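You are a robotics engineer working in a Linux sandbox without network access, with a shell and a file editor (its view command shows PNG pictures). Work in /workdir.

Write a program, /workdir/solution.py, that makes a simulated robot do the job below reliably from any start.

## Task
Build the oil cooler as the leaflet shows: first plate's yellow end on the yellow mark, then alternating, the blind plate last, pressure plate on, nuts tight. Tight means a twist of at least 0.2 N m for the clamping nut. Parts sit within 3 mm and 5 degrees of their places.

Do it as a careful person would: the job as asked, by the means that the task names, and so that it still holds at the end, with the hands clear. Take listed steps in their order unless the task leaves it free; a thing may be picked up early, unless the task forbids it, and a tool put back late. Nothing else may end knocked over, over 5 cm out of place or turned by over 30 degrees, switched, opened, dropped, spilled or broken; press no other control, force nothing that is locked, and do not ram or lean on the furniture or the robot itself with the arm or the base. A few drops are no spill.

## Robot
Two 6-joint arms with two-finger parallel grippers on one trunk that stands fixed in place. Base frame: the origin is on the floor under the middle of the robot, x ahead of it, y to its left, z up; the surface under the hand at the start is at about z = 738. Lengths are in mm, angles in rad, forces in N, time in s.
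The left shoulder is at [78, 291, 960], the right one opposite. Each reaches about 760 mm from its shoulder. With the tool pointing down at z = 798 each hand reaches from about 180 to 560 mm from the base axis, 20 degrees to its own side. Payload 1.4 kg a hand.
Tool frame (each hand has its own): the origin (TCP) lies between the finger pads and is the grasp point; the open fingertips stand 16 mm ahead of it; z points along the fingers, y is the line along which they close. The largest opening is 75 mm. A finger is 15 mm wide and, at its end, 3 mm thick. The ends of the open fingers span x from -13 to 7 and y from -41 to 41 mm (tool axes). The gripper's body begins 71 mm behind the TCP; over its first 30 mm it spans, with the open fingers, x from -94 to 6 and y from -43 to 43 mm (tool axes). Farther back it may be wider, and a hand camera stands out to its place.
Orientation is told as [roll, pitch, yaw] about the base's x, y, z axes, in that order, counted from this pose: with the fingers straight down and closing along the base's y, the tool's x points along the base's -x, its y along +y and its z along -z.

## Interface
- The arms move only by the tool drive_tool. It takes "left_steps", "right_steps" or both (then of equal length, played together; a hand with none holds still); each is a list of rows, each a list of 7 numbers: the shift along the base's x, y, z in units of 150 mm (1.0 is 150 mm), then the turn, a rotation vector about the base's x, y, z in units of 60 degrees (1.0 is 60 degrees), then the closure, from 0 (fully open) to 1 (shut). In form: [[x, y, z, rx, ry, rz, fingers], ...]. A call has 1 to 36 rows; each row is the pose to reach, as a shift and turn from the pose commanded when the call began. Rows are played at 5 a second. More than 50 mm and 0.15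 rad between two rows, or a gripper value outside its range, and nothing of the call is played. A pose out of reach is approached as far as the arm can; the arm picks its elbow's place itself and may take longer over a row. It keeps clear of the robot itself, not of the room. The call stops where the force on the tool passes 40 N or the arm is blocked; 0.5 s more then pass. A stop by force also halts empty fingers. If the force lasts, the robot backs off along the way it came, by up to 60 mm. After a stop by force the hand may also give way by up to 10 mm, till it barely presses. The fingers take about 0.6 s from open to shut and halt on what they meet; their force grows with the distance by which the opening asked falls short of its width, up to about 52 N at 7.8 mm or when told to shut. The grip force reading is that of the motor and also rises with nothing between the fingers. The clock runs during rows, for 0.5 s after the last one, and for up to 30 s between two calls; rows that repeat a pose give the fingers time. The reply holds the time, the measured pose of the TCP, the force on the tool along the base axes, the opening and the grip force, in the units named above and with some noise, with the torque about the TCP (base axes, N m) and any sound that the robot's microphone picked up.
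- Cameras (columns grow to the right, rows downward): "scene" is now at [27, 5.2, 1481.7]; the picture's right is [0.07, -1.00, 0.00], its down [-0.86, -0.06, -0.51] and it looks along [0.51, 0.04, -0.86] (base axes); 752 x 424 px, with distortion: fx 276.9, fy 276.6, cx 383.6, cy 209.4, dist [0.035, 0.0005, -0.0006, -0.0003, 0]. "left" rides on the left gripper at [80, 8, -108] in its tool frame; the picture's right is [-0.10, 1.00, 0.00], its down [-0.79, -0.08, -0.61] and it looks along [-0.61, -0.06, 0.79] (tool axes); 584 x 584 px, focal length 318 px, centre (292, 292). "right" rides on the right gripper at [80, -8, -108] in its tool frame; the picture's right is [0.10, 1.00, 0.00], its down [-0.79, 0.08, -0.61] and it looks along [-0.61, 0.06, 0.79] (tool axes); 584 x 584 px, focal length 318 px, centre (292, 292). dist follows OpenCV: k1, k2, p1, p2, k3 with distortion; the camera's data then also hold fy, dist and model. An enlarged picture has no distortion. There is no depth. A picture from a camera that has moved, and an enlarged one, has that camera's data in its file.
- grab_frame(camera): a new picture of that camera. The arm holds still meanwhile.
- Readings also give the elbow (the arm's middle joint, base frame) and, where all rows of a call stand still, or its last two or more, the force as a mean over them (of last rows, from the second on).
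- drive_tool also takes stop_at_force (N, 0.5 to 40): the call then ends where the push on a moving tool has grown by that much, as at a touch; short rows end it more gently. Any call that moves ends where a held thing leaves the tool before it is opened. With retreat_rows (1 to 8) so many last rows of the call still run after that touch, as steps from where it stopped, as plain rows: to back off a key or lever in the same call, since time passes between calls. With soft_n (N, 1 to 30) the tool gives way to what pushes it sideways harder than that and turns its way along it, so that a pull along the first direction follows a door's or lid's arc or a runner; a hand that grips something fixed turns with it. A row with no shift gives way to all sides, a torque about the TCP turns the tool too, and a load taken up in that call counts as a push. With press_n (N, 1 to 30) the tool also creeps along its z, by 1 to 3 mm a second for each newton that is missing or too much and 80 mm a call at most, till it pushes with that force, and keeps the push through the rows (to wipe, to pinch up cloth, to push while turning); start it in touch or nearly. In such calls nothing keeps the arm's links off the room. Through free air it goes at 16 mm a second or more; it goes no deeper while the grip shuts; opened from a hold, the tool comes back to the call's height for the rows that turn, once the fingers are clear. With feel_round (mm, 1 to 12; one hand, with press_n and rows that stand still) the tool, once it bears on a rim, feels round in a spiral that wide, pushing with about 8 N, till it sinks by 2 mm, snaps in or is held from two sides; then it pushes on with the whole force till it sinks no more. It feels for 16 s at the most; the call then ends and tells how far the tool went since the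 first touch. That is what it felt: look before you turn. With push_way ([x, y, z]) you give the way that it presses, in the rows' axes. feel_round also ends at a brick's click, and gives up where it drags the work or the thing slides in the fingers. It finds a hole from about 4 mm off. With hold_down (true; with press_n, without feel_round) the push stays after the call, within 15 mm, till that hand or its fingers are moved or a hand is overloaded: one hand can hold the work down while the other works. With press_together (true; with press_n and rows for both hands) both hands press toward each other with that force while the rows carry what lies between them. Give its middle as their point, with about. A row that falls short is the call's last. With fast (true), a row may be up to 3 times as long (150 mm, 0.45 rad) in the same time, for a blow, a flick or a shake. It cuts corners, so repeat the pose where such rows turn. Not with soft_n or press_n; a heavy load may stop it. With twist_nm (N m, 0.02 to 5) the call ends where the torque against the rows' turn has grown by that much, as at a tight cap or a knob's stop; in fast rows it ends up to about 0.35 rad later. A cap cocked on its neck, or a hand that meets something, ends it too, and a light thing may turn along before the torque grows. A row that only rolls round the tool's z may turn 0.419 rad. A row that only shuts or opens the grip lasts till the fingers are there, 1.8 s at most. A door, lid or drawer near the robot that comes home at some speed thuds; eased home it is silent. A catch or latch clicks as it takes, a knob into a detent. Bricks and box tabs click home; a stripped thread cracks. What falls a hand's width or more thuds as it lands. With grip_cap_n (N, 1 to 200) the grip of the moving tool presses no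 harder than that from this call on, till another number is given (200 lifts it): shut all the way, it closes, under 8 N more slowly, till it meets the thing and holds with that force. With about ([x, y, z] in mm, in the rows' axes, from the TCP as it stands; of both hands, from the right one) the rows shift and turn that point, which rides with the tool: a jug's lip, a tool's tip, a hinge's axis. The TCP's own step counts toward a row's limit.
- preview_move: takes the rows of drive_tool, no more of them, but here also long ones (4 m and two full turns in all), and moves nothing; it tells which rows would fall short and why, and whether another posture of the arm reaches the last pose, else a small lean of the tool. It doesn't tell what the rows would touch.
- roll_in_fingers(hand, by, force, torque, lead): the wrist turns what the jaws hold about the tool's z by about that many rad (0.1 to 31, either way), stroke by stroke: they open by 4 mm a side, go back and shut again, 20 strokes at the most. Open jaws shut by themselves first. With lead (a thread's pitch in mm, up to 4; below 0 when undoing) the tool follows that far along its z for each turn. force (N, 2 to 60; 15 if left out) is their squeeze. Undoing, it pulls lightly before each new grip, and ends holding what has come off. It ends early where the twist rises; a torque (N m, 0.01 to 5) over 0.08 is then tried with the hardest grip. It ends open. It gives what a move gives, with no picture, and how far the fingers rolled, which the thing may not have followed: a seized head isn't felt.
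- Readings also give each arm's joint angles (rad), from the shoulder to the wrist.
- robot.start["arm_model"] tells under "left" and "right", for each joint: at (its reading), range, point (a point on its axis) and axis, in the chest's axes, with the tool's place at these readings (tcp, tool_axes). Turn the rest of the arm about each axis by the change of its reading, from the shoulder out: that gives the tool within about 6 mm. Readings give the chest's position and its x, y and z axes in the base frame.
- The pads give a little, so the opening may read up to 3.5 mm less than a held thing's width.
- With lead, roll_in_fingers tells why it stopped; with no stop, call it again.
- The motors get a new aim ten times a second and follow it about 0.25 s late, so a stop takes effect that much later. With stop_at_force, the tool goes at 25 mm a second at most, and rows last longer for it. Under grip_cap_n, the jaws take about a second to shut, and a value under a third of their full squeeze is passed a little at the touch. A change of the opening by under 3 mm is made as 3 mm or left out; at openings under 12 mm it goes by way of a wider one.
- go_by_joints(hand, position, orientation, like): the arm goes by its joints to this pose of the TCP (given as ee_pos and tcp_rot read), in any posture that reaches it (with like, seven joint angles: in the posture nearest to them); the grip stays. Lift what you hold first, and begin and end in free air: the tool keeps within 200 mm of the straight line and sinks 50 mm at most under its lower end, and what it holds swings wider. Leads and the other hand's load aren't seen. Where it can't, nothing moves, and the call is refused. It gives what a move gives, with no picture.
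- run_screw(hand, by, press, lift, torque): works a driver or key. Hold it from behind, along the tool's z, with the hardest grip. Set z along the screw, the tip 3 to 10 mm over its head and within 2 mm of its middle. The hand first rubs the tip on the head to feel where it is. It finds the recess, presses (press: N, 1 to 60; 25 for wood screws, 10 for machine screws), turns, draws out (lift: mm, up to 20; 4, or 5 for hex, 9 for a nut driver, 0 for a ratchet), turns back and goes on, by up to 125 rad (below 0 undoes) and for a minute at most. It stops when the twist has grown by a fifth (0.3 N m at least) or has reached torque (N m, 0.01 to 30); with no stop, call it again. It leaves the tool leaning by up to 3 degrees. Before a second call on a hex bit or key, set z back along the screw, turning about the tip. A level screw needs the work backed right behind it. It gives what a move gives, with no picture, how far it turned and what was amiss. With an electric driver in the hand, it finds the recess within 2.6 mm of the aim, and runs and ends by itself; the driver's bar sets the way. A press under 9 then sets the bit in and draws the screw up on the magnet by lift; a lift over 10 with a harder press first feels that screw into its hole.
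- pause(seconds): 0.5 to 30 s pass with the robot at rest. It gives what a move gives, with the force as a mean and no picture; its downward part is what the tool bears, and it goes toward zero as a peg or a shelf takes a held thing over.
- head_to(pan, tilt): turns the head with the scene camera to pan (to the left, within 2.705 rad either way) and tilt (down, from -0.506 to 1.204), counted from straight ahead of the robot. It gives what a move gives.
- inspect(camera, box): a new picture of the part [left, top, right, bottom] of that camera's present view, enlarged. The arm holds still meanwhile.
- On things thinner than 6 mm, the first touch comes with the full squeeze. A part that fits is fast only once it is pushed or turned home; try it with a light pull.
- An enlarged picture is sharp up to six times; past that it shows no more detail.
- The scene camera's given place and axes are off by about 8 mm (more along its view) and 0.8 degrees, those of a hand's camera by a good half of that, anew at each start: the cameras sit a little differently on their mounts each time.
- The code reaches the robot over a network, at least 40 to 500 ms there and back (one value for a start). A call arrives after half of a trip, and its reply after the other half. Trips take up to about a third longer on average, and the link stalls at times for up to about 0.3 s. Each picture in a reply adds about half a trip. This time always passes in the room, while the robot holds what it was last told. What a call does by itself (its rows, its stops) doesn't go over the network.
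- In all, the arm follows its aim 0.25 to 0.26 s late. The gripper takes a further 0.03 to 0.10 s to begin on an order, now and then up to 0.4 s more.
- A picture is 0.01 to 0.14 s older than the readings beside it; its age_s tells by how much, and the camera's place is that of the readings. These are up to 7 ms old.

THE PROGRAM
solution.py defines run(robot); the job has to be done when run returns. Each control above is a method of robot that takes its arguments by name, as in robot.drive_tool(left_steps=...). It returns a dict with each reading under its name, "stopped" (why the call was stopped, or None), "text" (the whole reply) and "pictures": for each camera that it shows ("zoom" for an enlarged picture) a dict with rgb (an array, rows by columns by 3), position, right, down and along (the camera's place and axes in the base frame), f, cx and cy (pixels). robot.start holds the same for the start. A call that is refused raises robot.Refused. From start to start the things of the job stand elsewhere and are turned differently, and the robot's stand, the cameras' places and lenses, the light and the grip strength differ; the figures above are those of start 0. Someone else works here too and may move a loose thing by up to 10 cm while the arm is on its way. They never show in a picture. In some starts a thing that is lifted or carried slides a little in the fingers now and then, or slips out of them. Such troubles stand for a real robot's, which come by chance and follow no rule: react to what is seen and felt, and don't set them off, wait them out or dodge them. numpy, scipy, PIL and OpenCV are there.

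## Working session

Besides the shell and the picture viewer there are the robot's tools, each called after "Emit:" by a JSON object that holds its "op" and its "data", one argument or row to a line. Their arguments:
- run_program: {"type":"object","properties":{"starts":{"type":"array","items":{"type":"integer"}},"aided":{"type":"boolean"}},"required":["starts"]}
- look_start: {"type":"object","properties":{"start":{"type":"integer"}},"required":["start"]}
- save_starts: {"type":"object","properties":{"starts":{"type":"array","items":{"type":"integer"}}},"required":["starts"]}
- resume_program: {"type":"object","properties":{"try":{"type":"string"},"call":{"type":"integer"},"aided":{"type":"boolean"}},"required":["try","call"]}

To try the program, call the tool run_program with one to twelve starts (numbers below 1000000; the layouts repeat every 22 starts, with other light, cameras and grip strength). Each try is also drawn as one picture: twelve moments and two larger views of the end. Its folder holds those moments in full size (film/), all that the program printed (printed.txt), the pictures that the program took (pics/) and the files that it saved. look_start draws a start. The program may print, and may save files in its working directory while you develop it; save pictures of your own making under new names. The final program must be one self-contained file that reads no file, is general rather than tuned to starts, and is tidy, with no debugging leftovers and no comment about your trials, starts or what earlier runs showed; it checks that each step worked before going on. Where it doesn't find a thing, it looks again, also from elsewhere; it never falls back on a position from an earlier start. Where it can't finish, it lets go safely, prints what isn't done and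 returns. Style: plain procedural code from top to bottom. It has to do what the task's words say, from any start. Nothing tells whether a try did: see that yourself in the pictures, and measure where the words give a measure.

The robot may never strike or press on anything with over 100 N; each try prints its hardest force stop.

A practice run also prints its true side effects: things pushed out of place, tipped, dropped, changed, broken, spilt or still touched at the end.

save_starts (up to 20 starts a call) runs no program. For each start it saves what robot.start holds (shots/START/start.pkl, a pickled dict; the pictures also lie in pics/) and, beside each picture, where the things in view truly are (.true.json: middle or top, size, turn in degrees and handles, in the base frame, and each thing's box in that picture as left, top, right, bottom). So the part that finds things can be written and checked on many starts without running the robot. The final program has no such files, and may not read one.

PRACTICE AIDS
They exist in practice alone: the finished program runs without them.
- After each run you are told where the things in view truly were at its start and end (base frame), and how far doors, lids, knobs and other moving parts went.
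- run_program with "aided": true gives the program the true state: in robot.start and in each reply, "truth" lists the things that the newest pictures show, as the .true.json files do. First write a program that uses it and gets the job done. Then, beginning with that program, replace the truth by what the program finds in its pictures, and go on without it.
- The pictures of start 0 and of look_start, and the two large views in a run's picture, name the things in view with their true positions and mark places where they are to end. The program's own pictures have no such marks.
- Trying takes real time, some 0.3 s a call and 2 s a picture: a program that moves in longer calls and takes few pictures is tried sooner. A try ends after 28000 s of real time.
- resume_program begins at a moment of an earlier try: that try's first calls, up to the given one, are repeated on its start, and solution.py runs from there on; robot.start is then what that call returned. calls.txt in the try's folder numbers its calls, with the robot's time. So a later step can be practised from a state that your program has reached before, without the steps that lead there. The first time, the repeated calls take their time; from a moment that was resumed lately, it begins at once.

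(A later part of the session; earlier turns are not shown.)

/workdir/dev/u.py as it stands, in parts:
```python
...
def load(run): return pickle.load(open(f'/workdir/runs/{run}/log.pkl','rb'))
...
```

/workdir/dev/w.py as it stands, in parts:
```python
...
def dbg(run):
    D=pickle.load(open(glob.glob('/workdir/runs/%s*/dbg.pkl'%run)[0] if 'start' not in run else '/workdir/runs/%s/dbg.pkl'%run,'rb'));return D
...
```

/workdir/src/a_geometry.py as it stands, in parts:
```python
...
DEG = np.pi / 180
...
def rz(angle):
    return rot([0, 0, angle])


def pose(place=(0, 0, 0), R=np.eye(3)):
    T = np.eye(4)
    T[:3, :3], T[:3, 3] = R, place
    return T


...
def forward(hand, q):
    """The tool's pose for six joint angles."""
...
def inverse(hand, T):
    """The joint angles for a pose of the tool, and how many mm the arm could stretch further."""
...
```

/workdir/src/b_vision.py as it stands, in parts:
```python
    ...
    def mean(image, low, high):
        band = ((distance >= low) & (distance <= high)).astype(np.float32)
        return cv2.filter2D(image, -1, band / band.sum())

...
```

```bash
cd /workdir && cat src/f_handling.py src/g_nuts.py
```

```text
# ---------------------------------------------------------------- handling the parts

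def look_at_lying(hand, kind, T, radius):
    """The lying part near T as this hand's camera sees it."""
    pic, best = hand_picture(hand), (None, 0.6)
    for around in [raised(T, height) for height in (0, 6, -6)]:
        if best[1] < 0.8:
            found = [find_nut(pic, around, radius)] if kind == "nut" else find_lying(
                pic, kind, around, (radius, radius), np.arange(-9, 10, 3) * DEG, 2)
            best = max([best] + found, key=lambda part: part[1])
    note("lying", kind, best[0] is not None and gap(T, best[0]) * [1, 1, 1, 57, 57, 57], best[1])  #dbg
    if best[0] is None:
        raise Trouble(f"the {kind} is not where it was")
    return best[0]


def look_at_nut(hand, T):
    """The pose of a nut near T, from its bore in an enlarged picture, and the quality of the fit."""
    camera = dict(arms[hand]["view"], pose=tool_pose(hand) @ arms[hand]["mount"])
    pic = hand_picture(hand, zoom_box(camera, T[:3, 3], 56))
    guesses = search_bores(pic, T, (14, 14), 2) + [raised(T, height) for height in (0, 2, -2, 4, -4)]
    return best_fit(pic, SHAPES["bore"], guesses, (5, 5, 5, 0.1, 0.1, 0.001))


def look_at_held(hand, kind, pic=None):
    """Measures how the part sits in the fingers; tells by how many mm its rim has moved there."""
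    arm, tool = arms[hand], tool_pose(hand)
    if arm["opening"] < arm["grip"]["width"] - 5:
        raise Trouble(f"the {kind} has left the fingers")
    if kind == "nut" and not arm["grip"]["final"]:
        return 0.0
    if kind == "nut":
        T, quality = look_at_nut(hand, tool @ inv(arm["hold"]))
    else:
        pivot = pose([1, 0, TIP - 4])
        guesses = [tool @ pivot @ pose(shift, ry(turn * DEG)) @ inv(pivot) @ inv(arm["hold"])
                   for shift in ((0, 0, 0), (0, 0, 4), (7, 0, 0), (-7, 0, 0)) for turn in (0, 5, -5, 12, -12)]
        T, quality = best_fit(pic or hand_picture(hand), SHAPES[kind], guesses, (5, 5, 5, 0.1, 0.1, 0.1))
    hold = inv(T) @ tool_pose(hand)
    change = gap(inv(arm["hold"]), inv(hold))
    note("held", kind, change * [1, 1, 1, 57, 57, 57], quality, arm["opening"])  #dbg
    trace("held", kind=kind, T=T, cam=tool_pose(hand) @ arm["mount"], tool=tool, q=quality)  #dbg
    if quality < 0.6:
        raise Unseen(f"the {kind} is not seen in the fingers")
    arm["hold"] = hold
    return norm(change[:3]) + (13 if kind == "nut" else 90) * norm(change[3:])


def look_at_base(pic, near, top):
    """The base's pose as a camera finds it from where it is now: roughly with the top part's help, then without."""
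    for hand, arm in arms.items():
        if arm["grip"]:
            pic = mask_out(pic, tool_pose(hand) @ inv(arm["hold"]), corners(*BODIES[arm["taken"][0]][0]))
    slack, model = (8, 8, 6, 0.015, 0.015, 0.03), base_shape(top, False)
    shifts = sorted(itertools.product(range(-18, 19, 6), (-6, 0, 6), (0,)), key=norm)
    base, _ = best_fit(pic, base_shape(top), [pose(shift) @ near for shift in shifts], slack, (24, 16, 10, 6, 4))
    base, _ = fit(pic, model, base, slack, (8, 6, 4, 3, 2, 2))
    shifts = 2 * np.vstack([np.zeros(3), np.eye(3), -np.eye(3)])
    base, quality = best_fit(pic, model, [base @ pose(shift) for shift in shifts], slack, (6, 4, 3, 2, 2))
    note("base", gap(world["base"], base) * [1, 1, 1, 57, 57, 57], quality)  #dbg
    trace("base", T=base, cam=pic["pose"], near=near, top=top, taken=list(world["studs taken"]), q=quality)  #dbg
    if quality < 0.5:
        raise Unseen("the base is not seen in its place")
    return base


def home_in(hand, T, tool, look):
    """Takes the tool to its pose in the frame of a thing near T, and looks until it is there. Gives the thing's pose.

    What is found that way holds in that posture, however far the arm lies off its readings."""
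    for _ in range(4):
        settle(hand, within_reach(hand, T @ tool), (2, 3, 1))
        T = look(T)
        if miss(hand, T @ tool)[0] < 3.5:
            break
    return T


def sight_seat(hand, kind, grip, seats):
    """The base's pose as the empty hand sees it from where it will hold a part over its seat, hiding the base."""
    def look(near):
        return look_at_base(hand_picture(hand), near, world["top"])

    _, seat, roll = seating(hand, kind, grip["hold"], seats)
    tool = over_seat(pose(), seat, ON_TIPS[kind] + 5, roll) @ grip["hold"]
    travel(hand, within_reach(hand, raised(world["base"] @ tool, 40)), carry_height(kind))
    return home_in(hand, look(world["base"]), tool, look)


def pick(hand, kind, part, grip):
    arm, T = arms[hand], part["pose"]
    arm["failed"].append(T @ grip["hold"])      # taken back once the fingers have closed on the part

    def above(height):
        return T @ pose(height * grip["up"]) @ grip["hold"]

    travel(hand, within_reach(hand, stepped_back(above(45), 25 * grip["final"]), T[:3, 3]), carry_height(kind))
    T = look_at_lying(hand, kind, T, 28)
    if spare_reach(hand, above(0)) < -4 or not is_clear(hand, grip, T, obstacles(part), -2):
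        raise Trouble(f"the {kind} does not lie where this hand can take it")
    for _ in range(4):
        T = home_in(hand, T, inv(T) @ above(22), lambda near: look_at_lying(hand, kind, near, 12))
        settle(hand, above(11), (1.2, 2.5, 0.7))
        follow(hand, [above(7), above(3), above(0)])
        for _ in range(2):
            if miss(hand, above(0))[1] > 1.5:
                follow(hand, [above(0)])
        note("down", miss(hand, above(0)), spare_reach(hand, above(0)))  #dbg
        if np.all(miss(hand, above(0))[:2] < 3):
            break
    else:
        raise Trouble(f"the fingers did not get down beside the {kind}")
    set_fingers(hand, 0)
    note("shut", arm["opening"], grip["width"])  #dbg
    if not -4 < arm["opening"] - grip["width"] < 2.5:
        raise Trouble(f"the fingers did not close on the {kind}")
    arm.update(grip=grip, hold=inv(T) @ tool_pose(hand), load=WEIGHTS[kind], taken=(kind, T))
    arm["failed"].pop()
    world["parts"][kind] = [other for other in world["parts"][kind] if other is not part]
    move(hand, within_reach(hand, raised(tool_pose(hand), 20)), 7)
    look_at_held(hand, kind)


def stepped_back(tool, distance):
    """The tool's pose shifted level, toward its camera's side."""
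    return pose(distance * unit(tool[:3, 0] * [1, 1, 0])) @ tool


def carry_height(kind):
    return world["base"][2, 3] + PIN_HEIGHT + (55 if kind == "cover" else 45)


def let_go(hand):
    arm = arms[hand]
    set_fingers(hand, arm["grip"]["opening"])
    arm.update(grip=None, load=0.0)


def rise(hand, height=None):
    """Draws the fingers out upward and lifts the hand to a height, or clear of the cooler's pins."""
    now = tool_pose(hand)
    lift = (height or carry_height("nut") - 12) - now[2, 3]
    if lift > 8:
        out = pose(min(lift, 24) * unit([0, 0, 1] - now[2, 1] * now[:3, 1])) @ now
        path = between(now, out, 8) + between(out, raised(out, max(0, lift - 24)), 15)
        follow(hand, [within_reach(hand, T, T[:3, 3]) for T in path])


def withdraw(hand):
    rise(hand)
    park(hand)


def make_ready(hand, opening):
    """Gives a hand the room to work; its fingers take this opening as it moves on."""
    withdraw(OTHER[hand])
    rise(hand)
    arms[hand]["closure"] = 1 - opening / 75


def cooler_picture():
    for hand in SIDE:
        withdraw(hand)
    return scene_picture(world["base"][:3, 3] + [0, 0, 20], 380)


def put_down(hand, kind, T):
    """Carries the held part to T and leaves it there. A plate, which an ear holds less surely, is carried low."""
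    arm = arms[hand]
    now = tool_pose(hand) @ inv(arm["hold"])
    path = kind == "plate" and low_way(hand, arm["grip"], arm["hold"], now, raised(T, 18), obstacles())
    note("low way", bool(path))  #dbg
    if path:
        follow(hand, path)
    else:
        travel(hand, within_reach(hand, raised(T, 30) @ arm["hold"]), carry_height(kind))
    with contextlib.suppress(Unseen):
        look_at_held(hand, kind)
    settle(hand, raised(T, 14) @ arm["hold"], (3, 5, 1))
    follow(hand, [raised(T, height) @ arm["hold"] for height in (8, 4, 1, -2)])
    let_go(hand)
    rise(hand, T[2, 3] + 45)


def stack_part(hand, base, kind, seats):
    """Lowers the held plate or cover along the pins onto the stack."""
    arm, on_tips = arms[hand], ON_TIPS[kind]
    _, seat, roll = seating(hand, kind, arm["hold"], seats)

    def tool_at(height):
        return pose([shift, 0, 0]) @ over_seat(base, seat, height, roll) @ arm["hold"]

    for shift in (0, 0, 3, -3):
        travel(hand, within_reach(hand, tool_at(on_tips + 16)), carry_height(kind))
        look_at_held(hand, kind)
        settle(hand, tool_at(on_tips + 5), (0.9, 2.5, 0.5))
        note("hover", miss(hand, tool_at(on_tips + 5)), spare_reach(hand, tool_at(on_tips + 5)), roll / DEG, shift)  #dbg
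        follow(hand, [tool_at(height) for height in on_tips - np.arange(0, 17, 4)])
        moved = look_at_held(hand, kind)
        note("on pins", moved, gap(over_seat(base, seat, on_tips - 16, roll), tool_pose(hand) @ inv(arm["hold"])) * [1, 1, 1, 57, 57, 57])  #dbg
        if moved < 5 and miss(hand, tool_at(on_tips - 16))[1] < 7:
            break
    else:
        raise Trouble(f"the {kind} does not go onto the pins")
    on_pins, roll = tool_at(on_tips - 16), seating(hand, kind, arm["hold"], [seat], seat[2, 3] + 8)[2]
    tips = apply(inv(base) @ tool_at(0), hand_points(hand, arm["grip"]["opening"]))[:, 2].min()
    lowest = seat[2, 3] + max(-3, -1 - tips)
    follow(hand, between(on_pins, tool_at(lowest), 7))
    note("low", lowest - seat[2, 3], miss(hand, tool_at(lowest)))  #dbg
    let_go(hand)
    rise(hand)
    move(hand, within_reach(hand, raised(stepped_back(tool_pose(hand), 70), 20)))
    if not is_seated(hand_picture(hand), kind, seat):
        raise Trouble(f"the {kind} is not in its seat")


def is_seated(pic, kind, seat):
    """Whether the picture shows the plate or cover in its seat; if so, it is the cooler's new top."""
    try:
        base = look_at_base(pic, world["base"], (kind, seat))
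    except Unseen:
        return False
    (T, quality), (_, turned) = [fit(pic, SHAPES[kind], base @ seat @ pose(R=rz(turn)), (5, 5, 5, 0.05, 0.05, 0.05),
                                     (8, 5, 3, 2, 2)) for turn in (0, np.pi)]
    off = gap(base @ seat, T)
    note("SEATED?", off * [1, 1, 1, 57, 57, 57], quality, turned, truth("plate", base[:3, 3] + [0, 0, 70]))  #dbg
    trace("seated", kind=kind, T=T, cam=pic["pose"], q=quality)  #dbg
    seated = (quality > max(0.6, turned if kind == "plate" else 0)
              and norm(off[:2]) < 3 and abs(off[2]) < 2.5 and norm(off[3:]) < 3 * DEG)
    if seated:
        world["top"] = kind, nudge(seat, off * [1, 1, 0, 0, 0, 1]) if kind == "plate" else seat
    return seated


# ---------------------------------------------------------------- the nuts

PITCH = 1.25
THREAD = 7.7                # how far a nut runs down its stud
NUT_OPENING = 40.0
SWEEP_STEP = 8 * DEG
TWIST = 0.3                 # N m: the 0.2 that make a nut tight, and the friction in the wrist


def nut_seat(stud, turn=0.0):
    return pose([*stud, COVER_TOP + NUT_HEIGHT], rz(turn))


def set_nut_on(hand, base, seats):
    """Lowers the held nut until the stud's tip has gone into it."""
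    arm, on_tip = arms[hand], ON_TIPS["nut"]
    _, seat, _ = seating(hand, "nut", arm["hold"], seats)

    def tool_at(height):
        return over_seat(base, seat, height) @ arm["hold"]

    travel(hand, within_reach(hand, tool_at(on_tip + 12)), carry_height("nut"))
    for _ in range(8):
        look_at_held(hand, "nut")
        with contextlib.suppress(Unseen):
            base = look_at_base(hand_picture(hand), base, world["top"])
        nut = inv(base) @ tool_pose(hand) @ inv(arm["hold"])
        note("nut at", nut[:3, 3] - [*seat[:2, 3], on_tip], truth("nut", tool_pose(hand)[:3, 3]))  #dbg
        if nut[2, 3] < on_tip - 3 and norm((nut - seat)[:2, 3]) < 4:
            let_go(hand)
            return
        if nut[2, 3] < on_tip + 6:
            move(hand, raised(tool_pose(hand), on_tip + 8 - nut[2, 3]))
        settle(hand, tool_at(on_tip + 4), (0.8, 2, 0.7))
        follow(hand, [tool_at(on_tip - depth) for depth in (0, 3, 6, 9)])
    raise Trouble("the nut does not go onto its stud")


def around_nut(stud, yaw, tilt):
    R = facing(yaw, tilt)
    return pose(apply(world["base"], [*stud, COVER_TOP + 9]) - R @ [1, 0, TIP], R)


def widest_sweep(stud):
    """The hand that can turn the nut on a stud the farthest in one stroke, and its poses along that stroke."""
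    best = None, []
    for tilt, hand in itertools.product(np.arange(-14, -39, -4) * DEG, SIDE):
        poses = [around_nut(stud, yaw, tilt) for yaw in np.arange(np.pi, -np.pi, -SWEEP_STEP)]
        for reached, stretch in itertools.groupby(poses, lambda T: spare_reach(hand, T) > 18):
            sweep = list(stretch)
            if reached and len(sweep) > len(best[1]) + 1:
                best = hand, sweep
    if len(best[1]) < 4:
        raise Trouble("no hand can turn the nut")
    return best


def approach_nut(stud, height):
    """Brings the open fingers around the nut on a stud; gives the hand and its poses along a stroke."""
    hand, sweep = widest_sweep(stud)
    nut, over = raised(world["base"] @ nut_seat(stud), height), raised(sweep[len(sweep) // 2], height + 26)
    make_ready(hand, NUT_OPENING)
    travel(hand, within_reach(hand, over), carry_height("nut"))
    seen = home_in(hand, nut, inv(nut) @ over, lambda near: look_at_lying(hand, "nut", near, 22))
    sweep = [pose((seen - nut)[:3, 3]) @ T for T in sweep]
    settle(hand, raised(sweep[len(sweep) // 2], height + 18), (2, 3, 1))
    move(hand, sweep[len(sweep) // 2], 8)
    return hand, sweep


def swing(hand, sweep, goal):
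    """Turns the open fingers about the nut, to the pose of the sweep with this number."""
    nearest = int(np.argmin([norm(gap(T, tool_pose(hand))[3:]) for T in sweep]))
    if nearest != goal:
        follow(hand, sweep[goal:nearest:2 * np.sign(nearest - goal)][::-1], fast=True)
    settle(hand, sweep[goal], (2, 2.5, 1), 3)


def turn_nut(hand, sweep, stops):
    """One clockwise stroke by these poses of the sweep, cut short once the nut has resisted three times.

    Tells how far it went, and the twist at each stop."""
    arm, twists = arms[hand], []
    swing(hand, sweep, stops[0])
    set_fingers(hand, 0)
    if not 22.5 < arm["opening"] < 28.5:
        raise Trouble("the fingers did not close on the nut")
    start = heading(tool_pose(hand))
    try:
        for first, last in itertools.pairwise(stops):
            follow(hand, sweep[first + 1:last + 1])
            twists.append(arm["torque"][2])
            if sum(twist > TWIST for twist in twists) == 3:
                break
    except Trouble as stop:
        if "left the tool" not in str(stop):        # which is how fingers that skid over the knurl are reported
            raise
    turned = (start - heading(tool_pose(hand)) + 1) % (2 * np.pi) - 1
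    note("stroke", turned / DEG, np.array(twists), DBG["last"][hand + "_grasp_force"])  #dbg
    set_fingers(hand, NUT_OPENING)
    return turned, twists


def gap_under_nut(pic, stud):
    """How far the nut on a stud stands over the cover: where the line of sight to it meets the stud's axis."""
    seat = look_at_base(pic, world["base"], world["top"]) @ nut_seat(stud)
    T, quality = max((find_nut(pic, raised(seat, height), 3) for height in (0, 4, 8)), key=lambda nut: nut[1])
    eye, nut = apply(inv(seat), [pic["pose"][:3, 3], T[:3, 3]])
    sight = (nut - eye) / norm((nut - eye)[:2])
    on_axis = nut - sight * (nut[:2] @ sight[:2])
    note("GAP", on_axis, quality, truth("nut", seat[:3, 3]))  #dbg
    if quality < 0.6 or norm(on_axis[:2]) > 4:
        raise Trouble("the nut is not seen on its stud")
    return on_axis[2]


def run_nut_down(stud):
    """Turns a nut down until it is about to touch the cover."""
    before = [np.inf] * 3
    while (height := gap_under_nut(cooler_picture(), stud)) > 1.5:
        if height > before[-3] - 0.5:
            raise Trouble("the nut does not run down its stud")
        before.append(height)
        hand, sweep = approach_nut(stud, height)
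        to_go = min(height, THREAD) / PITCH * 2 * np.pi
        for _ in range(40):
            turned, twists = turn_nut(hand, sweep, (0, min(int(to_go / SWEEP_STEP), len(sweep) - 1)))
            to_go -= turned
            if max(twists, default=TWIST) > 0.8 * TWIST or to_go < 3 * SWEEP_STEP:
                break


def tighten_nut(stud):
    """Turns a nut until it keeps resisting; tells whether it was tight already."""
    (hand, sweep), twists = approach_nut(stud, 0), []
    for _ in range(20):
        twists += turn_nut(hand, sweep, range(max(0, len(sweep) // 2 - 7), len(sweep), 2)[:8])[1]
        if sum(twist > TWIST for twist in twists[-6:]) >= 3:
            return max(twists[:2]) > TWIST
    raise Trouble("the nut does not get tight")
```

```bash
cd /workdir && cat src/h_job.py src/z_debug.py; cat dev/t72.py; cat dev/t66.py
```

```text
# ---------------------------------------------------------------- the job

def clear_hands():
    """Puts back what a hand still holds, and takes both hands away."""
    keep_readings(world["robot"].pause(seconds=0.5))
    for hand, arm in arms.items():
        if arm["grip"] and arm["opening"] > arm["grip"]["width"] - 5:
            with contextlib.suppress(Trouble):
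                put_down(hand, *arm["taken"])
        arm.update(grip=None, load=0.0)
        if not is_parked(hand):
            set_fingers(hand, min(75, arm["opening"] + 10))
            withdraw(hand)


def persist(step, *arguments):
    """Does a step. After any trouble it frees the hands, looks over the table anew and tries again."""
    for attempt in range(10):
        try:
            return step(*arguments, attempt)
        except Trouble as trouble:
            print(f"Looking again: {trouble}.")
            note("TROUBLE", trouble, truth(""))  #dbg
            clear_hands()
            survey(by_hand=isinstance(trouble, Missing) or attempt > 1)
    raise Trouble("the step failed ten times")


def take(kind, blind, seats):
    """Gets a part into a hand that can bring it onto one of the seats; gives that hand and the base as it sees it."""
    for _ in range(6):
        parts = [part for part in world["parts"][kind] if part["blind"] == blind]
        part, hand, grip, rest = next_move(kind, parts, seats)
        note("PLAN", kind, seats[0][:3, 3], part["pose"], hand, grip["hold"], rest if rest is not None else "")  #dbg
        make_ready(hand, grip["opening"])
        base = sight_seat(hand, kind, grip, seats) if rest is None else None
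        pick(hand, kind, part, grip)
        if rest is None:
            return hand, base
        put_down(hand, kind, rest)
        world["parts"][kind].append(dict(part, pose=rest))
        if kind == "nut":
            survey()
    raise Trouble(f"the {kind} did not come within reach")


def fit_plate(kind, blind, seats, attempt):
    if attempt:
        pic = cooler_picture()
        if any(is_seated(pic, kind, seat) for seat in seats):
            return
    stack_part(*take(kind, blind, seats), kind, seats)


def fit_nut(stud, attempt):
    seats = [nut_seat(stud, turn * DEG) for turn in range(0, 360, 15)]
    if stud not in world["studs taken"]:
        set_nut_on(*take("nut", False, seats), seats)
        world["studs taken"].append(stud)
    run_nut_down(stud)


def tighten_nuts(attempt):
    """Goes round the nuts crosswise until all of them are found tight, since each of them eases the others."""
    for stud in STUDS if attempt else ():
        fit_nut(stud, attempt)
    if not any(all([tighten_nut(stud) for stud in STUDS]) for _ in range(4)):
        raise Trouble("the nuts do not stay tight")
    pic = cooler_picture()
    if max(gap_under_nut(pic, stud) for stud in STUDS) > 1.5:
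        raise Trouble("a nut is not down on the pressure plate")


def get_ready():
    for hand in SIDE:
        park(hand)
    find_base()
    calibrate()
    map_clutter(survey())
    plates, covers = [[part["pose"] for part in world["parts"][kind]] for kind in ("plate", "cover")]
    spots = [(A + B)[:2, 3] / 2 for A, B in itertools.combinations(plates, 2) if norm((A - B)[:2, 3]) < 100]
    spots += [apply(T, [x, 0, 0])[:2] for T in covers for x in (-70, 0, 70)]
    world["rests"] = dict(plate=[raised(levelled(T), world["table"] + PLATE_ON_RAILS - T[2, 3]) for T in plates],
                          cover=covers, nut=[pose([*spot, world["table"] + NUT_HEIGHT]) for spot in spots])


def run(robot):
    begin(robot)
    steps = [("finding the parts", get_ready, ())]
    for k in range(9):
        seat = pose([0, 0, (k + 0.5) * PLATE_STEP], rz(k * np.pi))
        steps.append((f"channel plate {k + 1}" if k < 8 else "the blind plate", persist, (fit_plate, "plate", k == 8, [seat])))
    seats = [pose([0, 0, COVER_TOP], rz(turn)) for turn in (0, np.pi)]
    steps.append(("the pressure plate", persist, (fit_plate, "cover", False, seats)))
    back_first = sorted(STUDS, key=lambda stud: stud[1])
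    steps += [(f"nut {k + 1}", persist, (fit_nut, stud)) for k, stud in enumerate(back_first)]
    steps.append(("tightening the nuts", persist, (tighten_nuts,)))
    steps = steps[resumed(robot):]  #dbg
    try:
        while steps:
            _, step, arguments = steps[0]
            step(*arguments)
            del steps[0]
            checkpoint(16 - len(steps))  #dbg
    except (Trouble, robot.Refused) as trouble:
        print(f"Stopped: {trouble}. Not done: {', '.join(step[0] for step in steps)}.")
    try:
        clear_hands()
    except (Trouble, robot.Refused) as trouble:
        print(f"The hands could not be taken away: {trouble}.")
    fetch_picture("scene"); note("FINAL", truth("plate"), truth("nut"))  #dbg

# ---- development only
import pickle, time, traceback
np.set_printoptions(suppress=True, linewidth=250, precision=2)
DBG = dict(calls=[], pics=[], trace=[], n=0, t0=time.time(), truth=None, last=None)
def fmt(a):
    if isinstance(a, (float, np.floating)): return "%.2f" % a
    if isinstance(a, np.ndarray) and a.shape == (4, 4): return str(np.r_[a[:3, 3], Rotation.from_matrix(a[:3, :3]).as_euler("xyz") / DEG])
    if isinstance(a, (list, tuple)): return "(" + ", ".join(fmt(b) for b in a) + ")"
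    return str(a)
def note(*a):
    with open("notes.txt", "a") as f: print("[c%d p%d %ds]" % (DBG["n"], len(DBG["pics"]) - 1, time.time() - DBG["t0"]), *[fmt(b) for b in a], file=f)
def trace(tag, **k): DBG["trace"].append(dict(tag=tag, call=DBG["n"], pic=len(DBG["pics"]) - 1, **k))
def checkpoint(name, **k):
    pickle.dump(({a: b for a, b in world.items() if a != "robot"}, arms, k), open("state_%s.pkl" % name, "wb")); note("CHECKPOINT", name)
def restore(robot, path):
    w, a, k = pickle.load(open(path, "rb")); world.update(w, robot=robot); arms.update(a); return k
RESUME = None
_begin = begin
def begin(robot):
    if RESUME is None: _begin(robot)
def resumed(robot):
    if RESUME is None: return 0
    restore(robot, "/workdir/runs/%s/state_%d.pkl" % RESUME[:2]); DBG["n"] = RESUME[2]; return RESUME[1]
def truth(name, near=None):
    t = [x for x in DBG["truth"] or [] if name in x["name"]]
    if near is not None and t: t = [min(t, key=lambda x: norm(np.array(x["centre"]) - near))]
    return [(x["centre"], x["yaw"], x["tilt"]) for x in t]
class Spy:
    def __init__(self, robot): self.r = robot; self.start = robot.start; self.Refused = robot.Refused
    def __getattr__(self, name):
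        def call(**k):
            r = getattr(self.r, name)(**k); DBG["n"] += 1
            if r.get("truth"): DBG["truth"] = r["truth"]
            if "time_s" in r: DBG["last"] = r
            DBG["calls"].append((name, k, {a: b for a, b in r.items() if a != "pictures"}))
            if "sound" in r["text"] or "heard" in r["text"]: note("SOUND", [l for l in r["text"].split("\n") if "sound" in l or "heard" in l])
            for p in r.get("pictures", {}).values():
                DBG["pics"].append(dict(p, rgb=cv2.imencode(".jpg", p["rgb"][..., ::-1], [1, 96, cv2.IMWRITE_JPEG_SAMPLING_FACTOR, cv2.IMWRITE_JPEG_SAMPLING_FACTOR_444])[1], cam=k.get("camera"), call=DBG["n"], truth=r.get("truth"), opening={h: a.get("opening") for h, a in arms.items()}))
            return r
        return call
_run = run
def run(robot):
    try: _run(Spy(robot))
    except Exception: note(traceback.format_exc()); print(traceback.format_exc()[-700:])
    note("END", DBG["last"] and DBG["last"]["time_s"])
    pickle.dump(dict(DBG, arms=arms, world={a: b for a, b in world.items() if a != "robot"}), open("dbg.pkl", "wb"))
from w import *
V=pickle.load(open('views.pkl','rb'))
for run,h in (('034_start50','right'),('034_start40','right'),('034_start56','left'),('034_start53','left')):
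    v=V[run];a=v['arms'][h];X=[x for x in v['views'] if x['hand']==h]
    D=dbg(run);P=[t for t in D['truth'] if t['name']=='channel plate'];c=np.mean([t['centre'] for t in P],0);z=min(t['centre'][2] for t in P)-2
    B=pose([c[0],c[1],z],rz(np.mean([t['yaw']%180 for t in P])*DEG));print(run,h)
    for w in X:
        R=forward(h,w['q']);T=B@inv(w['seen'])@inv(a['mount']);A=rz(SIDE[h]*w['q'][0])
        print('  ',R[:3,3].round(),w['q'],(A@(T-R)[:3,3]).round(1),(A@rotvec(T[:3,:3]@R[:3,:3].T)/DEG).round(1))
# refits the calibration views of runs offline and stores them
from w import *
import os
V=pickle.load(open('views.pkl','rb')) if os.path.exists('views.pkl') else {}
for d in sorted(sum([glob.glob('/workdir/runs/%s*'%r) for r in sys.argv[1:]],[])):
    run=d.split('/')[-1];D=dbg(run);N=open(d+'/notes.txt').read();world.update(D['world']);world['studs taken']=[]
    import re
    views=[]
    for p,h,q in re.findall(r' p(\d+) \d+s\] view (\w+) ([\d.]+)',N):
        p=int(p);pic=hpic(D,p);base=world['base'];model=base_shape()
        guesses = itertools.chain([base], (T for height in (0, -20, 20) for T in search(pic, model, raised(base, height), (80, 80), np.arange(-12, 13, 2) * DEG, 1, 2.5)))
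        seen, quality = best_fit(pic, model, guesses, (30, 30, 30, 0.1, 0.1, 0.1), (16, 12, 8, 8, 5, 3, 2, 2))
        call=[c for c in D['calls'][:D['pics'][p]['call']] if c[0]=='drive_tool'][-1][2]
        views.append(dict(hand=h,q=joints(h)-arms[h]['offsets'],seen=inv(pic['pose'])@seen,quality=quality,p=p,torque=call[h+'_torque'],force=call[h+'_ft_force'],raw=call[h+'_joint angles']))
    tr=[t for t in D['truth'] if t['name']=='channel plate']
    V[run]=dict(views=views,arms={h:{k:v for k,v in a.items() if k!='view'} for h,a in D['arms'].items()},base=world['base'],true=min(tr,key=lambda t:t['centre'][2])['centre'],first=levelled(camera_pose(D['pics'][0])@world['base in scene']))
pickle.dump(V,open('views.pkl','wb'))
```

```bash
cd /workdir/dev && cat w.py && python t72.py; cat t71.py; python - <<'E'
import pickle
s=pickle.load(open('/workdir/shots/0/start.pkl','rb'))
print(s['arm_model'])
E
```

```text
# loads the solution's modules into one namespace for offline tests
import glob,pickle,time,sys
for f in sorted(glob.glob('/workdir/src/[a-y]_*.py')): exec(compile(open(f).read(),f,'exec'))
from u import load,sheet
np.set_printoptions(suppress=True,linewidth=200,precision=2)
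def note(*a,**k): pass
def draw(pic,model,T,im=None,k=1):
    im=cv2.resize(pic['rgb'],None,fx=k,fy=k,interpolation=cv2.INTER_CUBIC) if im is None else im
    C=inv(pic['pose'])@T
    m=match(pic,model,C,2)
    if m:
      for u,f,w in zip(pixels(pic,apply(C,m[0])),m[2],m[3]):
        cv2.circle(im,tuple(int(x) for x in np.round(((u+.5)*k-.5)*4)),4,(0,255,0) if w>.5 and norm(u-f)<1 else (255,0,0),-1,cv2.LINE_AA,2)
    return im
def dbg(run):
    D=pickle.load(open(glob.glob('/workdir/runs/%s*/dbg.pkl'%run)[0] if 'start' not in run else '/workdir/runs/%s/dbg.pkl'%run,'rb'));return D
def rgb(D,i): return np.ascontiguousarray(cv2.imdecode(D['pics'][i]['rgb'],1)[...,::-1])
def trace(*a,**k): pass
def hpic(D,i):
    p=dict(D['pics'][i],rgb=rgb(D,i));h=p['cam']
    if h=='scene': return prepare(p,D['world']['scene']['pose'])
    arms.update(D['arms']);a=arms[h];a['play']=0;a['read']=camera_pose(p)@inv(a['given mount']);tool=tool_pose(h);a['opening']=p['opening'][h]
    return mask_gripper(prepare(p,tool@a['mount']),tool,p['opening'][h])
034_start50 right
   [459. -14. 959.] [0.58 0.93 0.53 1.41 1.52 0.23] [-11.1   1.9 -10.6] [-0.3  4.9  1.3]
   [452. -13. 985.] [0.63 0.83 0.63 1.37 1.59 0.12] [ -7.3  -4.3 -12. ] [-0.4  4.8  0.7]
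   [521. -41. 965.] [ 0.54  0.94  0.51  1.35  1.43 -1.01] [ -9.4   7.7 -13.8] [-0.3  4.6  1.7]
   [508. -34. 972.] [ 0.63  0.5   1.36  0.75  1.59 -1.52] [ -0.5 -10.1 -16.4] [-0.5  4.3  0.3]
   [439. -13. 987.] [ 0.84  0.49  1.31  0.89  1.94 -0.82] [ -2.6 -13.6 -12.8] [-0.6  4.5  0.3]
   [442. -54. 971.] [ 0.63  0.37  1.48  0.77  1.6  -0.49] [ -2.2  -8.6 -13.5] [-0.6  4.5  0.6]
   [427.  43. 972.] [0.68 0.42 1.47 0.74 1.62 1.64] [ -3.6 -10.2 -18.2] [-0.3  4.7  0.4]
   [435.  45. 963.] [0.69 0.66 1.06 1.03 1.64 1.15] [ -5.2 -11.  -14.1] [-0.4  4.5  0.3]
034_start40 right
   [456.  19. 967.] [0.63 0.92 0.55 1.33 1.5  0.28] [-24.6 -11.4 -17.2] [-2.1  8.9 -2.8]
   [452.  57. 991.] [0.72 0.84 0.63 1.18 1.57 0.15] [-21.5 -13.6 -21.9] [-1.6  8.7 -2.9]
   [518.  32. 968.] [ 0.64  0.93  0.57  1.14  1.39 -0.98] [-25.6  -9.7 -25.7] [-1.9  9.1 -2.8]
   [508.  50. 980.] [ 0.75  0.68  1.07  0.81  1.6  -1.48] [-11.1 -18.5 -25.3] [-1.6  8.  -2.4]
   [443.  66. 987.] [ 0.93  0.75  0.89  1.02  1.93 -0.77] [-12.5 -21.7 -15.3] [-2.1  7.3 -1.9]
   [446.  28. 977.] [ 0.75  0.53  1.24  0.78  1.6  -0.41] [ -9.5 -16.9 -21. ] [-1.7  8.  -1.9]
   [446. 105. 988.] [0.74 0.6  1.17 0.78 1.59 1.66] [ -4.9 -19.7 -27.8] [-1.8  8.1 -2.3]
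   [452. 109. 977.] [0.75 0.85 0.71 1.07 1.61 1.15] [-17.5 -15.1 -25.6] [-1.9  8.5 -2.9]
034_start56 left
   [458. 110. 979.] [0.43 0.77 0.75 1.46 1.55 0.08] [ 2.5 -7.  -2.6] [-1.8 -3.6  1.6]
   [430. 138. 974.] [ 0.42  0.51  1.19  1.25  1.56 -0.12] [ 0.1 -7.6 -0.4] [-1.7 -3.8  1.6]
   [513. 157. 957.] [ 0.34  0.85  0.69  1.49  1.43 -1.25] [ 2.8 -7.8 -3.5] [-1.6 -3.4  1.4]
   [491. 151. 949.] [ 0.42  0.34  1.63  0.79  1.54 -1.75] [-3.  -3.6  4.7] [-1.8 -3.9  1.7]
   [433. 135. 968.] [ 0.64  0.27  1.67  0.83  1.9  -1.03] [-1.4 -8.   0.5] [-1.8 -4.2  1.5]
   [430. 171. 952.] [ 0.39  0.24  1.68  0.84  1.53 -0.7 ] [-0.8 -7.2  3.1] [-1.7 -3.7  1.3]
   [427.  73. 952.] [0.45 0.29 1.66 0.81 1.55 1.41] [ 0.1 -4.2  7. ] [-1.9 -3.7  1.5]
   [431.  76. 946.] [0.48 0.5  1.34 1.06 1.61 0.93] [ 1.2 -5.2  2.8] [-1.8 -3.7  1.9]
034_start53 left
   [441. 110. 990.] [0.44 0.7  0.82 1.47 1.55 0.1 ] [-1.8  7.4 -4.2] [ 0.4  2.1 -1.3]
   [427. 121. 981.] [ 0.45  0.43  1.29  1.13  1.55 -0.06] [-1.2  8.3 -6.4] [ 0.5  2.3 -1.1]
   [519. 147. 962.] [ 0.35  0.86  0.66  1.47  1.41 -1.19] [-0.5  1.9 -5.2] [ 0.8  2.2 -1.3]
   [487. 140. 968.] [ 0.43  0.26  1.7   0.7   1.52 -1.69] [ 0.2  5.4 -9.3] [ 0.8  2.2 -0.8]
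   [424. 123. 978.] [ 0.66  0.19  1.74  0.76  1.88 -0.96] [-1.5  8.7 -6.5] [ 0.8  2.3 -1. ]
   [426. 163. 965.] [ 0.4   0.14  1.77  0.74  1.5  -0.65] [ 0.6  4.2 -7.3] [ 0.8  2.5 -1.1]
   [420.  63. 969.] [0.47 0.2  1.76 0.71 1.53 1.48] [-1.8  6.7 -8.7] [ 0.6  2.5 -1. ]
   [427.  64. 956.] [0.49 0.39 1.47 0.92 1.59 0.99] [-3.   7.  -6.4] [ 0.6  2.3 -1. ]
from w import *
V=pickle.load(open('views.pkl','rb'))
def tool(h,q,o,e,m):
    T=forward(h,q+o)
    if m=='base': T[:3,:3]=rot(e[:3])@T[:3,:3]
    if m=='tool': T[:3,:3]=T[:3,:3]@rot(e[:3])
    if m=='wrist': T[:3,:3]=forward(h,q+o+np.r_[0,0,0,e[:3]])[:3,:3]
    if m=='shift': T[:3,3]+=e[:3]*300
    if m=='share': T[:3,3]+=(forward(h,q)[:3,3]-T[:3,3])*e[0]*10
    return T
def solve(v,h,m=None):
    a=v['arms'][h];X=[x for x in v['views'] if x['hand']==h and x['quality']>0.75]
    def mis(x):
        y=x*spread;base=nudge(v['base'],[*y[:3],0,0,y[3]]);mount=nudge(a['given mount'],y[10:16])
        out=[x]+[gap(base,tool(h,w['q'],y[4:10],y[16:],m)@mount@w['seen'])/[0.8,0.8,0.5,0.003,0.003,0.003] for w in X]
        return np.concatenate(out+[apply(mount,t)/0.2 for t in a['fingers']])
    spread=np.array([15,15,15,.015]+[.02]*3+[.05,.05,.03]+[5]*3+[.01]*3+[.05]*3)
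    r=least_squares(mis,np.zeros(19));y=r.x*spread;return r.cost*2,y,nudge(v['base'],[*y[:3],0,0,y[3]])[:3,3]-v['true']+[0,0,2]
if __name__=='__main__':
  for run,h in (('034_start50','right'),('034_start40','right'),('032_start11','right'),('034_start56','left'),('033_start15','left'),('033_start13','right'),('034_start63','left'),('034_start45','left'),('034_start46','left'),('034_start53','left')):
    v=V[run];R={e:solve(v,h,e) for e in (None,'base','tool','wrist','shift','share')}
    e=min(R,key=lambda e:R[e][0]);print(run,{e:round(r[0]) for e,r in R.items()},e,R[e][1][4:10]/DEG,R[e][1][16:]/DEG,R[e][2])
{'left': {'at': [0.49079, 0.18361, 0.0, 1.52193, 1.43693, 1.5708, 0.4845], 'range': [[-2.58309, 3.01942], [-1.53589, 2.05949], [0.0, 0.0], [0.03491, 3.05433], [-1.53589, 1.53589], [0.03491, 3.10669], [-2.05949, 2.05949]], 'point': [[60.0, 300.0, -40.9], [77.6, 290.6, 0.0], [77.6, 290.6, 0.0], [120.2, 267.8, 259.6], [341.4, 149.6, 286.1], [376.2, 131.1, 212.0], [341.3, 149.7, 176.8]], 'axis': [[0.0, 0.0, -1.0], [0.4713, 0.882, 0.0], [0.0, 0.0, 0.0], [0.4713, 0.882, 0.0], [0.4713, 0.882, 0.0], [0.882, -0.4713, -0.001], [0.0009, -0.0004, 1.0]], 'slides': [False, False, False, False, False, False, False], 'tcp': [297.2, 150.0, 45.8], 'tool_axes': [[-1.0, 0.0063, 0.0009], [0.0063, 1.0, 0.0004], [-0.0009, 0.0004, -1.0]]}, 'right': {'at': [-0.49742, 0.0918, 0.0, 1.63241, 1.4104, 1.58022, -0.49445], 'range': [[-2.58309, 3.01942], [-1.53589, 2.05949], [0.0, 0.0], [0.03491, 3.05433], [-1.53589, 1.53589], [0.03491, 3.10669], [-2.05949, 2.05949]], 'point': [[60.0, -300.0, -40.9], [77.6, -309.5, 0.0], [77.6, -309.5, 0.0], [98.9, -321.1, 262.9], [319.7, -441.0, 284.7], [354.9, -460.1, 211.0], [320.2, -441.6, 175.4]], 'axis': [[0.0, 0.0, 1.0], [0.4771, 0.8789, 0.0], [0.0, 0.0, 0.0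], [0.4771, 0.8789, 0.0], [0.4771, 0.8789, 0.0], [-0.8788, 0.4771, -0.007], [0.0016, -0.0116, -0.9999]], 'slides': [False, False, False, False, False, False, False], 'tcp': [276.4, -443.0, 44.4], 'tool_axes': [[-1.0, 0.0029, -0.0017], [0.0029, 0.9999, -0.0116], [0.0016, -0.0116, -0.9999]]}}
```

```bash
cd /workdir/dev && cat > t73.py <<'E'
from w import *
V=pickle.load(open('views.pkl','rb'))
np.set_printoptions(precision=3)
for run,h in (('034_start50','right'),('034_start40','right'),('034_start56','left'),('034_start53','left')):
    v=V[run];a=v['arms'][h];X=[x for x in v['views'] if x['hand']==h]
    D=dbg(run);P=[t for t in D['truth'] if t['name']=='channel plate'];c=np.mean([t['centre'] for t in P],0);z=min(t['centre'][2] for t in P)-2
    B=pose([c[0],c[1],z],rz(np.mean([t['yaw']%180 for t in P])*DEG));print(run,h,B[:3,3])
    for w in X:
        R=forward(h,w['q']);T=B@inv(w['seen'])@inv(a['mount'])
        raw=np.delete(w['raw'],2)
        print('  ',w['q'],(raw-w['q']).round(3),((inverse(h,T)[0]-w['q'])/DEG).round(1),round(w['quality'],2))
E
python t73.py; head -50 t67.py
```

```text
034_start50 right [531.875  45.75  792.   ]
   [0.583 0.934 0.535 1.411 1.516 0.233] [ 0.002 -0.004  0.003 -0.001  0.001  0.001] [  0.3   6.4 -10.    8.6   0.1  -1. ] 0.92
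   [0.627 0.827 0.626 1.365 1.589 0.123] [-0.002  0.    -0.003  0.003  0.001  0.001] [-0.4  5.9 -8.7  7.5  0.  -1.2] 0.89
   [ 0.537  0.942  0.513  1.35   1.428 -1.009] [ 0.001 -0.005  0.009 -0.006  0.001 -0.   ] [ 0.9  5.8 -8.8  7.7  0.1 -0.8] 0.88
   [ 0.629  0.503  1.357  0.749  1.595 -1.521] [-0.001 -0.002  0.003 -0.002  0.    -0.001] [-1.2  3.8 -3.9  4.4 -0.3 -1.5] 0.9
   [ 0.838  0.494  1.305  0.885  1.938 -0.816] [-0.    -0.002  0.002 -0.002  0.001 -0.001] [-1.6  3.1 -2.7  3.2 -0.2 -2.2] 0.92
   [ 0.627  0.37   1.476  0.77   1.598 -0.485] [ 0.001 -0.     0.001  0.     0.001  0.   ] [-1.   3.6 -3.4  4.1 -0.1 -1.7] 0.89
   [0.68  0.423 1.466 0.739 1.616 1.64 ] [-0.001 -0.001  0.    -0.001 -0.     0.001] [-1.3  3.5 -3.   4.2 -0.5 -1.8] 0.86
   [0.686 0.656 1.057 1.031 1.635 1.146] [-0.    -0.     0.001  0.    -0.     0.001] [-1.2  3.9 -4.5  5.1 -0.2 -1.6] 0.85
034_start40 right [540.8  99.  799. ]
   [0.632 0.915 0.552 1.328 1.502 0.284] [ 0.     0.001 -0.002  0.002 -0.001 -0.001] [-0.6  5.8 -8.  11.   2.7  1.6] 0.89
   [0.725 0.837 0.626 1.176 1.565 0.149] [-0.002  0.003 -0.005  0.002  0.001 -0.001] [-0.8  6.4 -8.9 11.2  2.4  1.2] 0.85
   [ 0.637  0.928  0.574  1.144  1.387 -0.976] [ 0.     0.004 -0.005  0.004  0.001 -0.001] [-0.2  5.1 -6.3 10.1  2.8  1.6] 0.91
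   [ 0.749  0.68   1.069  0.805  1.598 -1.478] [ 0.     0.002 -0.004  0.003  0.002  0.   ] [-1.3  6.2 -8.1  9.9  2.   0.1] 0.88
   [ 0.927  0.752  0.886  1.017  1.928 -0.765] [-0.     0.002 -0.003  0.004  0.001  0.001] [-1.8  5.9 -7.9  8.9  2.1 -0.8] 0.91
   [ 0.748  0.53   1.237  0.781  1.603 -0.406] [-0.001  0.002 -0.001  0.003 -0.001 -0.001] [-1.3  6.  -7.2  9.1  1.9 -0.4] 0.87
   [0.738 0.604 1.168 0.785 1.592 1.656] [ 0.    -0.     0.001 -0.001  0.001 -0.001] [-1.4  6.5 -8.5 10.   2.  -0.2] 0.87
   [0.747 0.85  0.713 1.067 1.607 1.155] [ 0.    -0.002  0.001 -0.001 -0.     0.   ] [-0.8  6.3 -8.8 11.2  2.6  1.1] 0.88
034_start56 left [525.333  67.667 790.   ]
   [0.431 0.769 0.747 1.463 1.555 0.081] [-0.    -0.001  0.002 -0.002  0.     0.001] [ 0.2 -5.3  9.8 -8.2 -1.4  2.1] 0.93
   [ 0.423  0.513  1.186  1.248  1.563 -0.121] [-0.001 -0.002  0.001 -0.     0.001  0.001] [ 0.3 -4.1  6.4 -6.1 -1.2  2.3] 0.86
   [ 0.342  0.848  0.694  1.491  1.426 -1.253] [ 0.    -0.003  0.006 -0.004 -0.002  0.   ] [ 0.4 -5.2 10.3 -8.8 -1.4  2. ] 0.9
   [ 0.419  0.338  1.628  0.792  1.544 -1.754] [ 0.    -0.003  0.002 -0.001 -0.003 -0.   ] [ 0.1 -3.6  5.  -5.4 -0.9  2.4] 0.92
   [ 0.637  0.27   1.672  0.835  1.896 -1.034] [-0.    -0.003  0.002 -0.002 -0.002 -0.001] [ 0.7 -3.   4.  -4.4 -0.8  2.8] 0.92
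   [ 0.39   0.238  1.682  0.843  1.529 -0.703] [ 0.001 -0.002  0.002 -0.003 -0.     0.001] [ 0.5 -3.4  4.3 -4.7 -0.8  2.3] 0.89
   [0.446 0.293 1.659 0.806 1.555 1.411] [-0.001 -0.    -0.001  0.004  0.     0.001] [ 0.1 -3.3  4.3 -4.7 -1.   2.3] 0.9
   [0.475 0.495 1.337 1.056 1.608 0.929] [-0.     0.001 -0.     0.002  0.001  0.   ] [ 0.1 -3.6  5.5 -5.6 -1.1  2.4] 0.87
034_start53 left [524.667  66.667 793.   ]
   [0.445 0.703 0.816 1.467 1.55  0.097] [-0.002 -0.003  0.004 -0.003 -0.002 -0.003] [-0.7  2.4 -3.1  2.9  0.1 -2. ] 0.86
   [ 0.45   0.426  1.294  1.127  1.549 -0.055] [-0.001 -0.002  0.001 -0.001 -0.001 -0.003] [-1.   2.1 -1.7  2.  -0.1 -2.1] 0.8
   [ 0.349  0.857  0.66   1.468  1.406 -1.194] [ 0.     0.002 -0.004  0.002 -0.001 -0.   ] [ 0.   4.2 -6.7  4.9  0.6 -1.4] 0.86
   [ 0.435  0.256  1.698  0.701  1.518 -1.693] [ 0.     0.001 -0.     0.001 -0.    -0.002] [-0.7  1.9 -1.2  1.6  0.1 -1.7] 0.88
   [ 0.664  0.193  1.739  0.755  1.876 -0.96 ] [-0.001 -0.001 -0.001  0.001 -0.002 -0.002] [-1.2  1.2 -0.2  0.6 -0.2 -2.5] 0.83
   [ 0.398  0.143  1.771  0.74   1.501 -0.65 ] [-0.002 -0.002  0.001 -0.    -0.002 -0.001] [-0.4  2.3 -1.8  2.   0.1 -1.8] 0.84
   [0.466 0.199 1.756 0.707 1.532 1.479] [ 0.    -0.002  0.003 -0.004 -0.    -0.001] [-1.   2.  -1.5  2.1 -0.3 -2. ] 0.84
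   [0.495 0.395 1.468 0.923 1.588 0.994] [-0.001 -0.002  0.005 -0.003 -0.    -0.001] [-0.8  1.7 -1.6  2.2  0.  -1.9] 0.84
from w import *
V=pickle.load(open('views.pkl','rb'))
for run in sys.argv[1:]:
    v=V[run];print(run,v['base'][:3,3],v['true'],[a['offsets']/DEG for a in v['arms'].values()])
    for x in v['views']:
        a=v['arms'][x['hand']];g=gap(v['base'],forward(x['hand'],x['q']+a['offsets'])@a['mount']@x['seen'])
        print(' ',x['hand'][0],x['p'],'%.2f'%x['quality'],x['q'],(g*[1,1,1,57,57,57]).round(1),np.array(x['force']).round(0))
```

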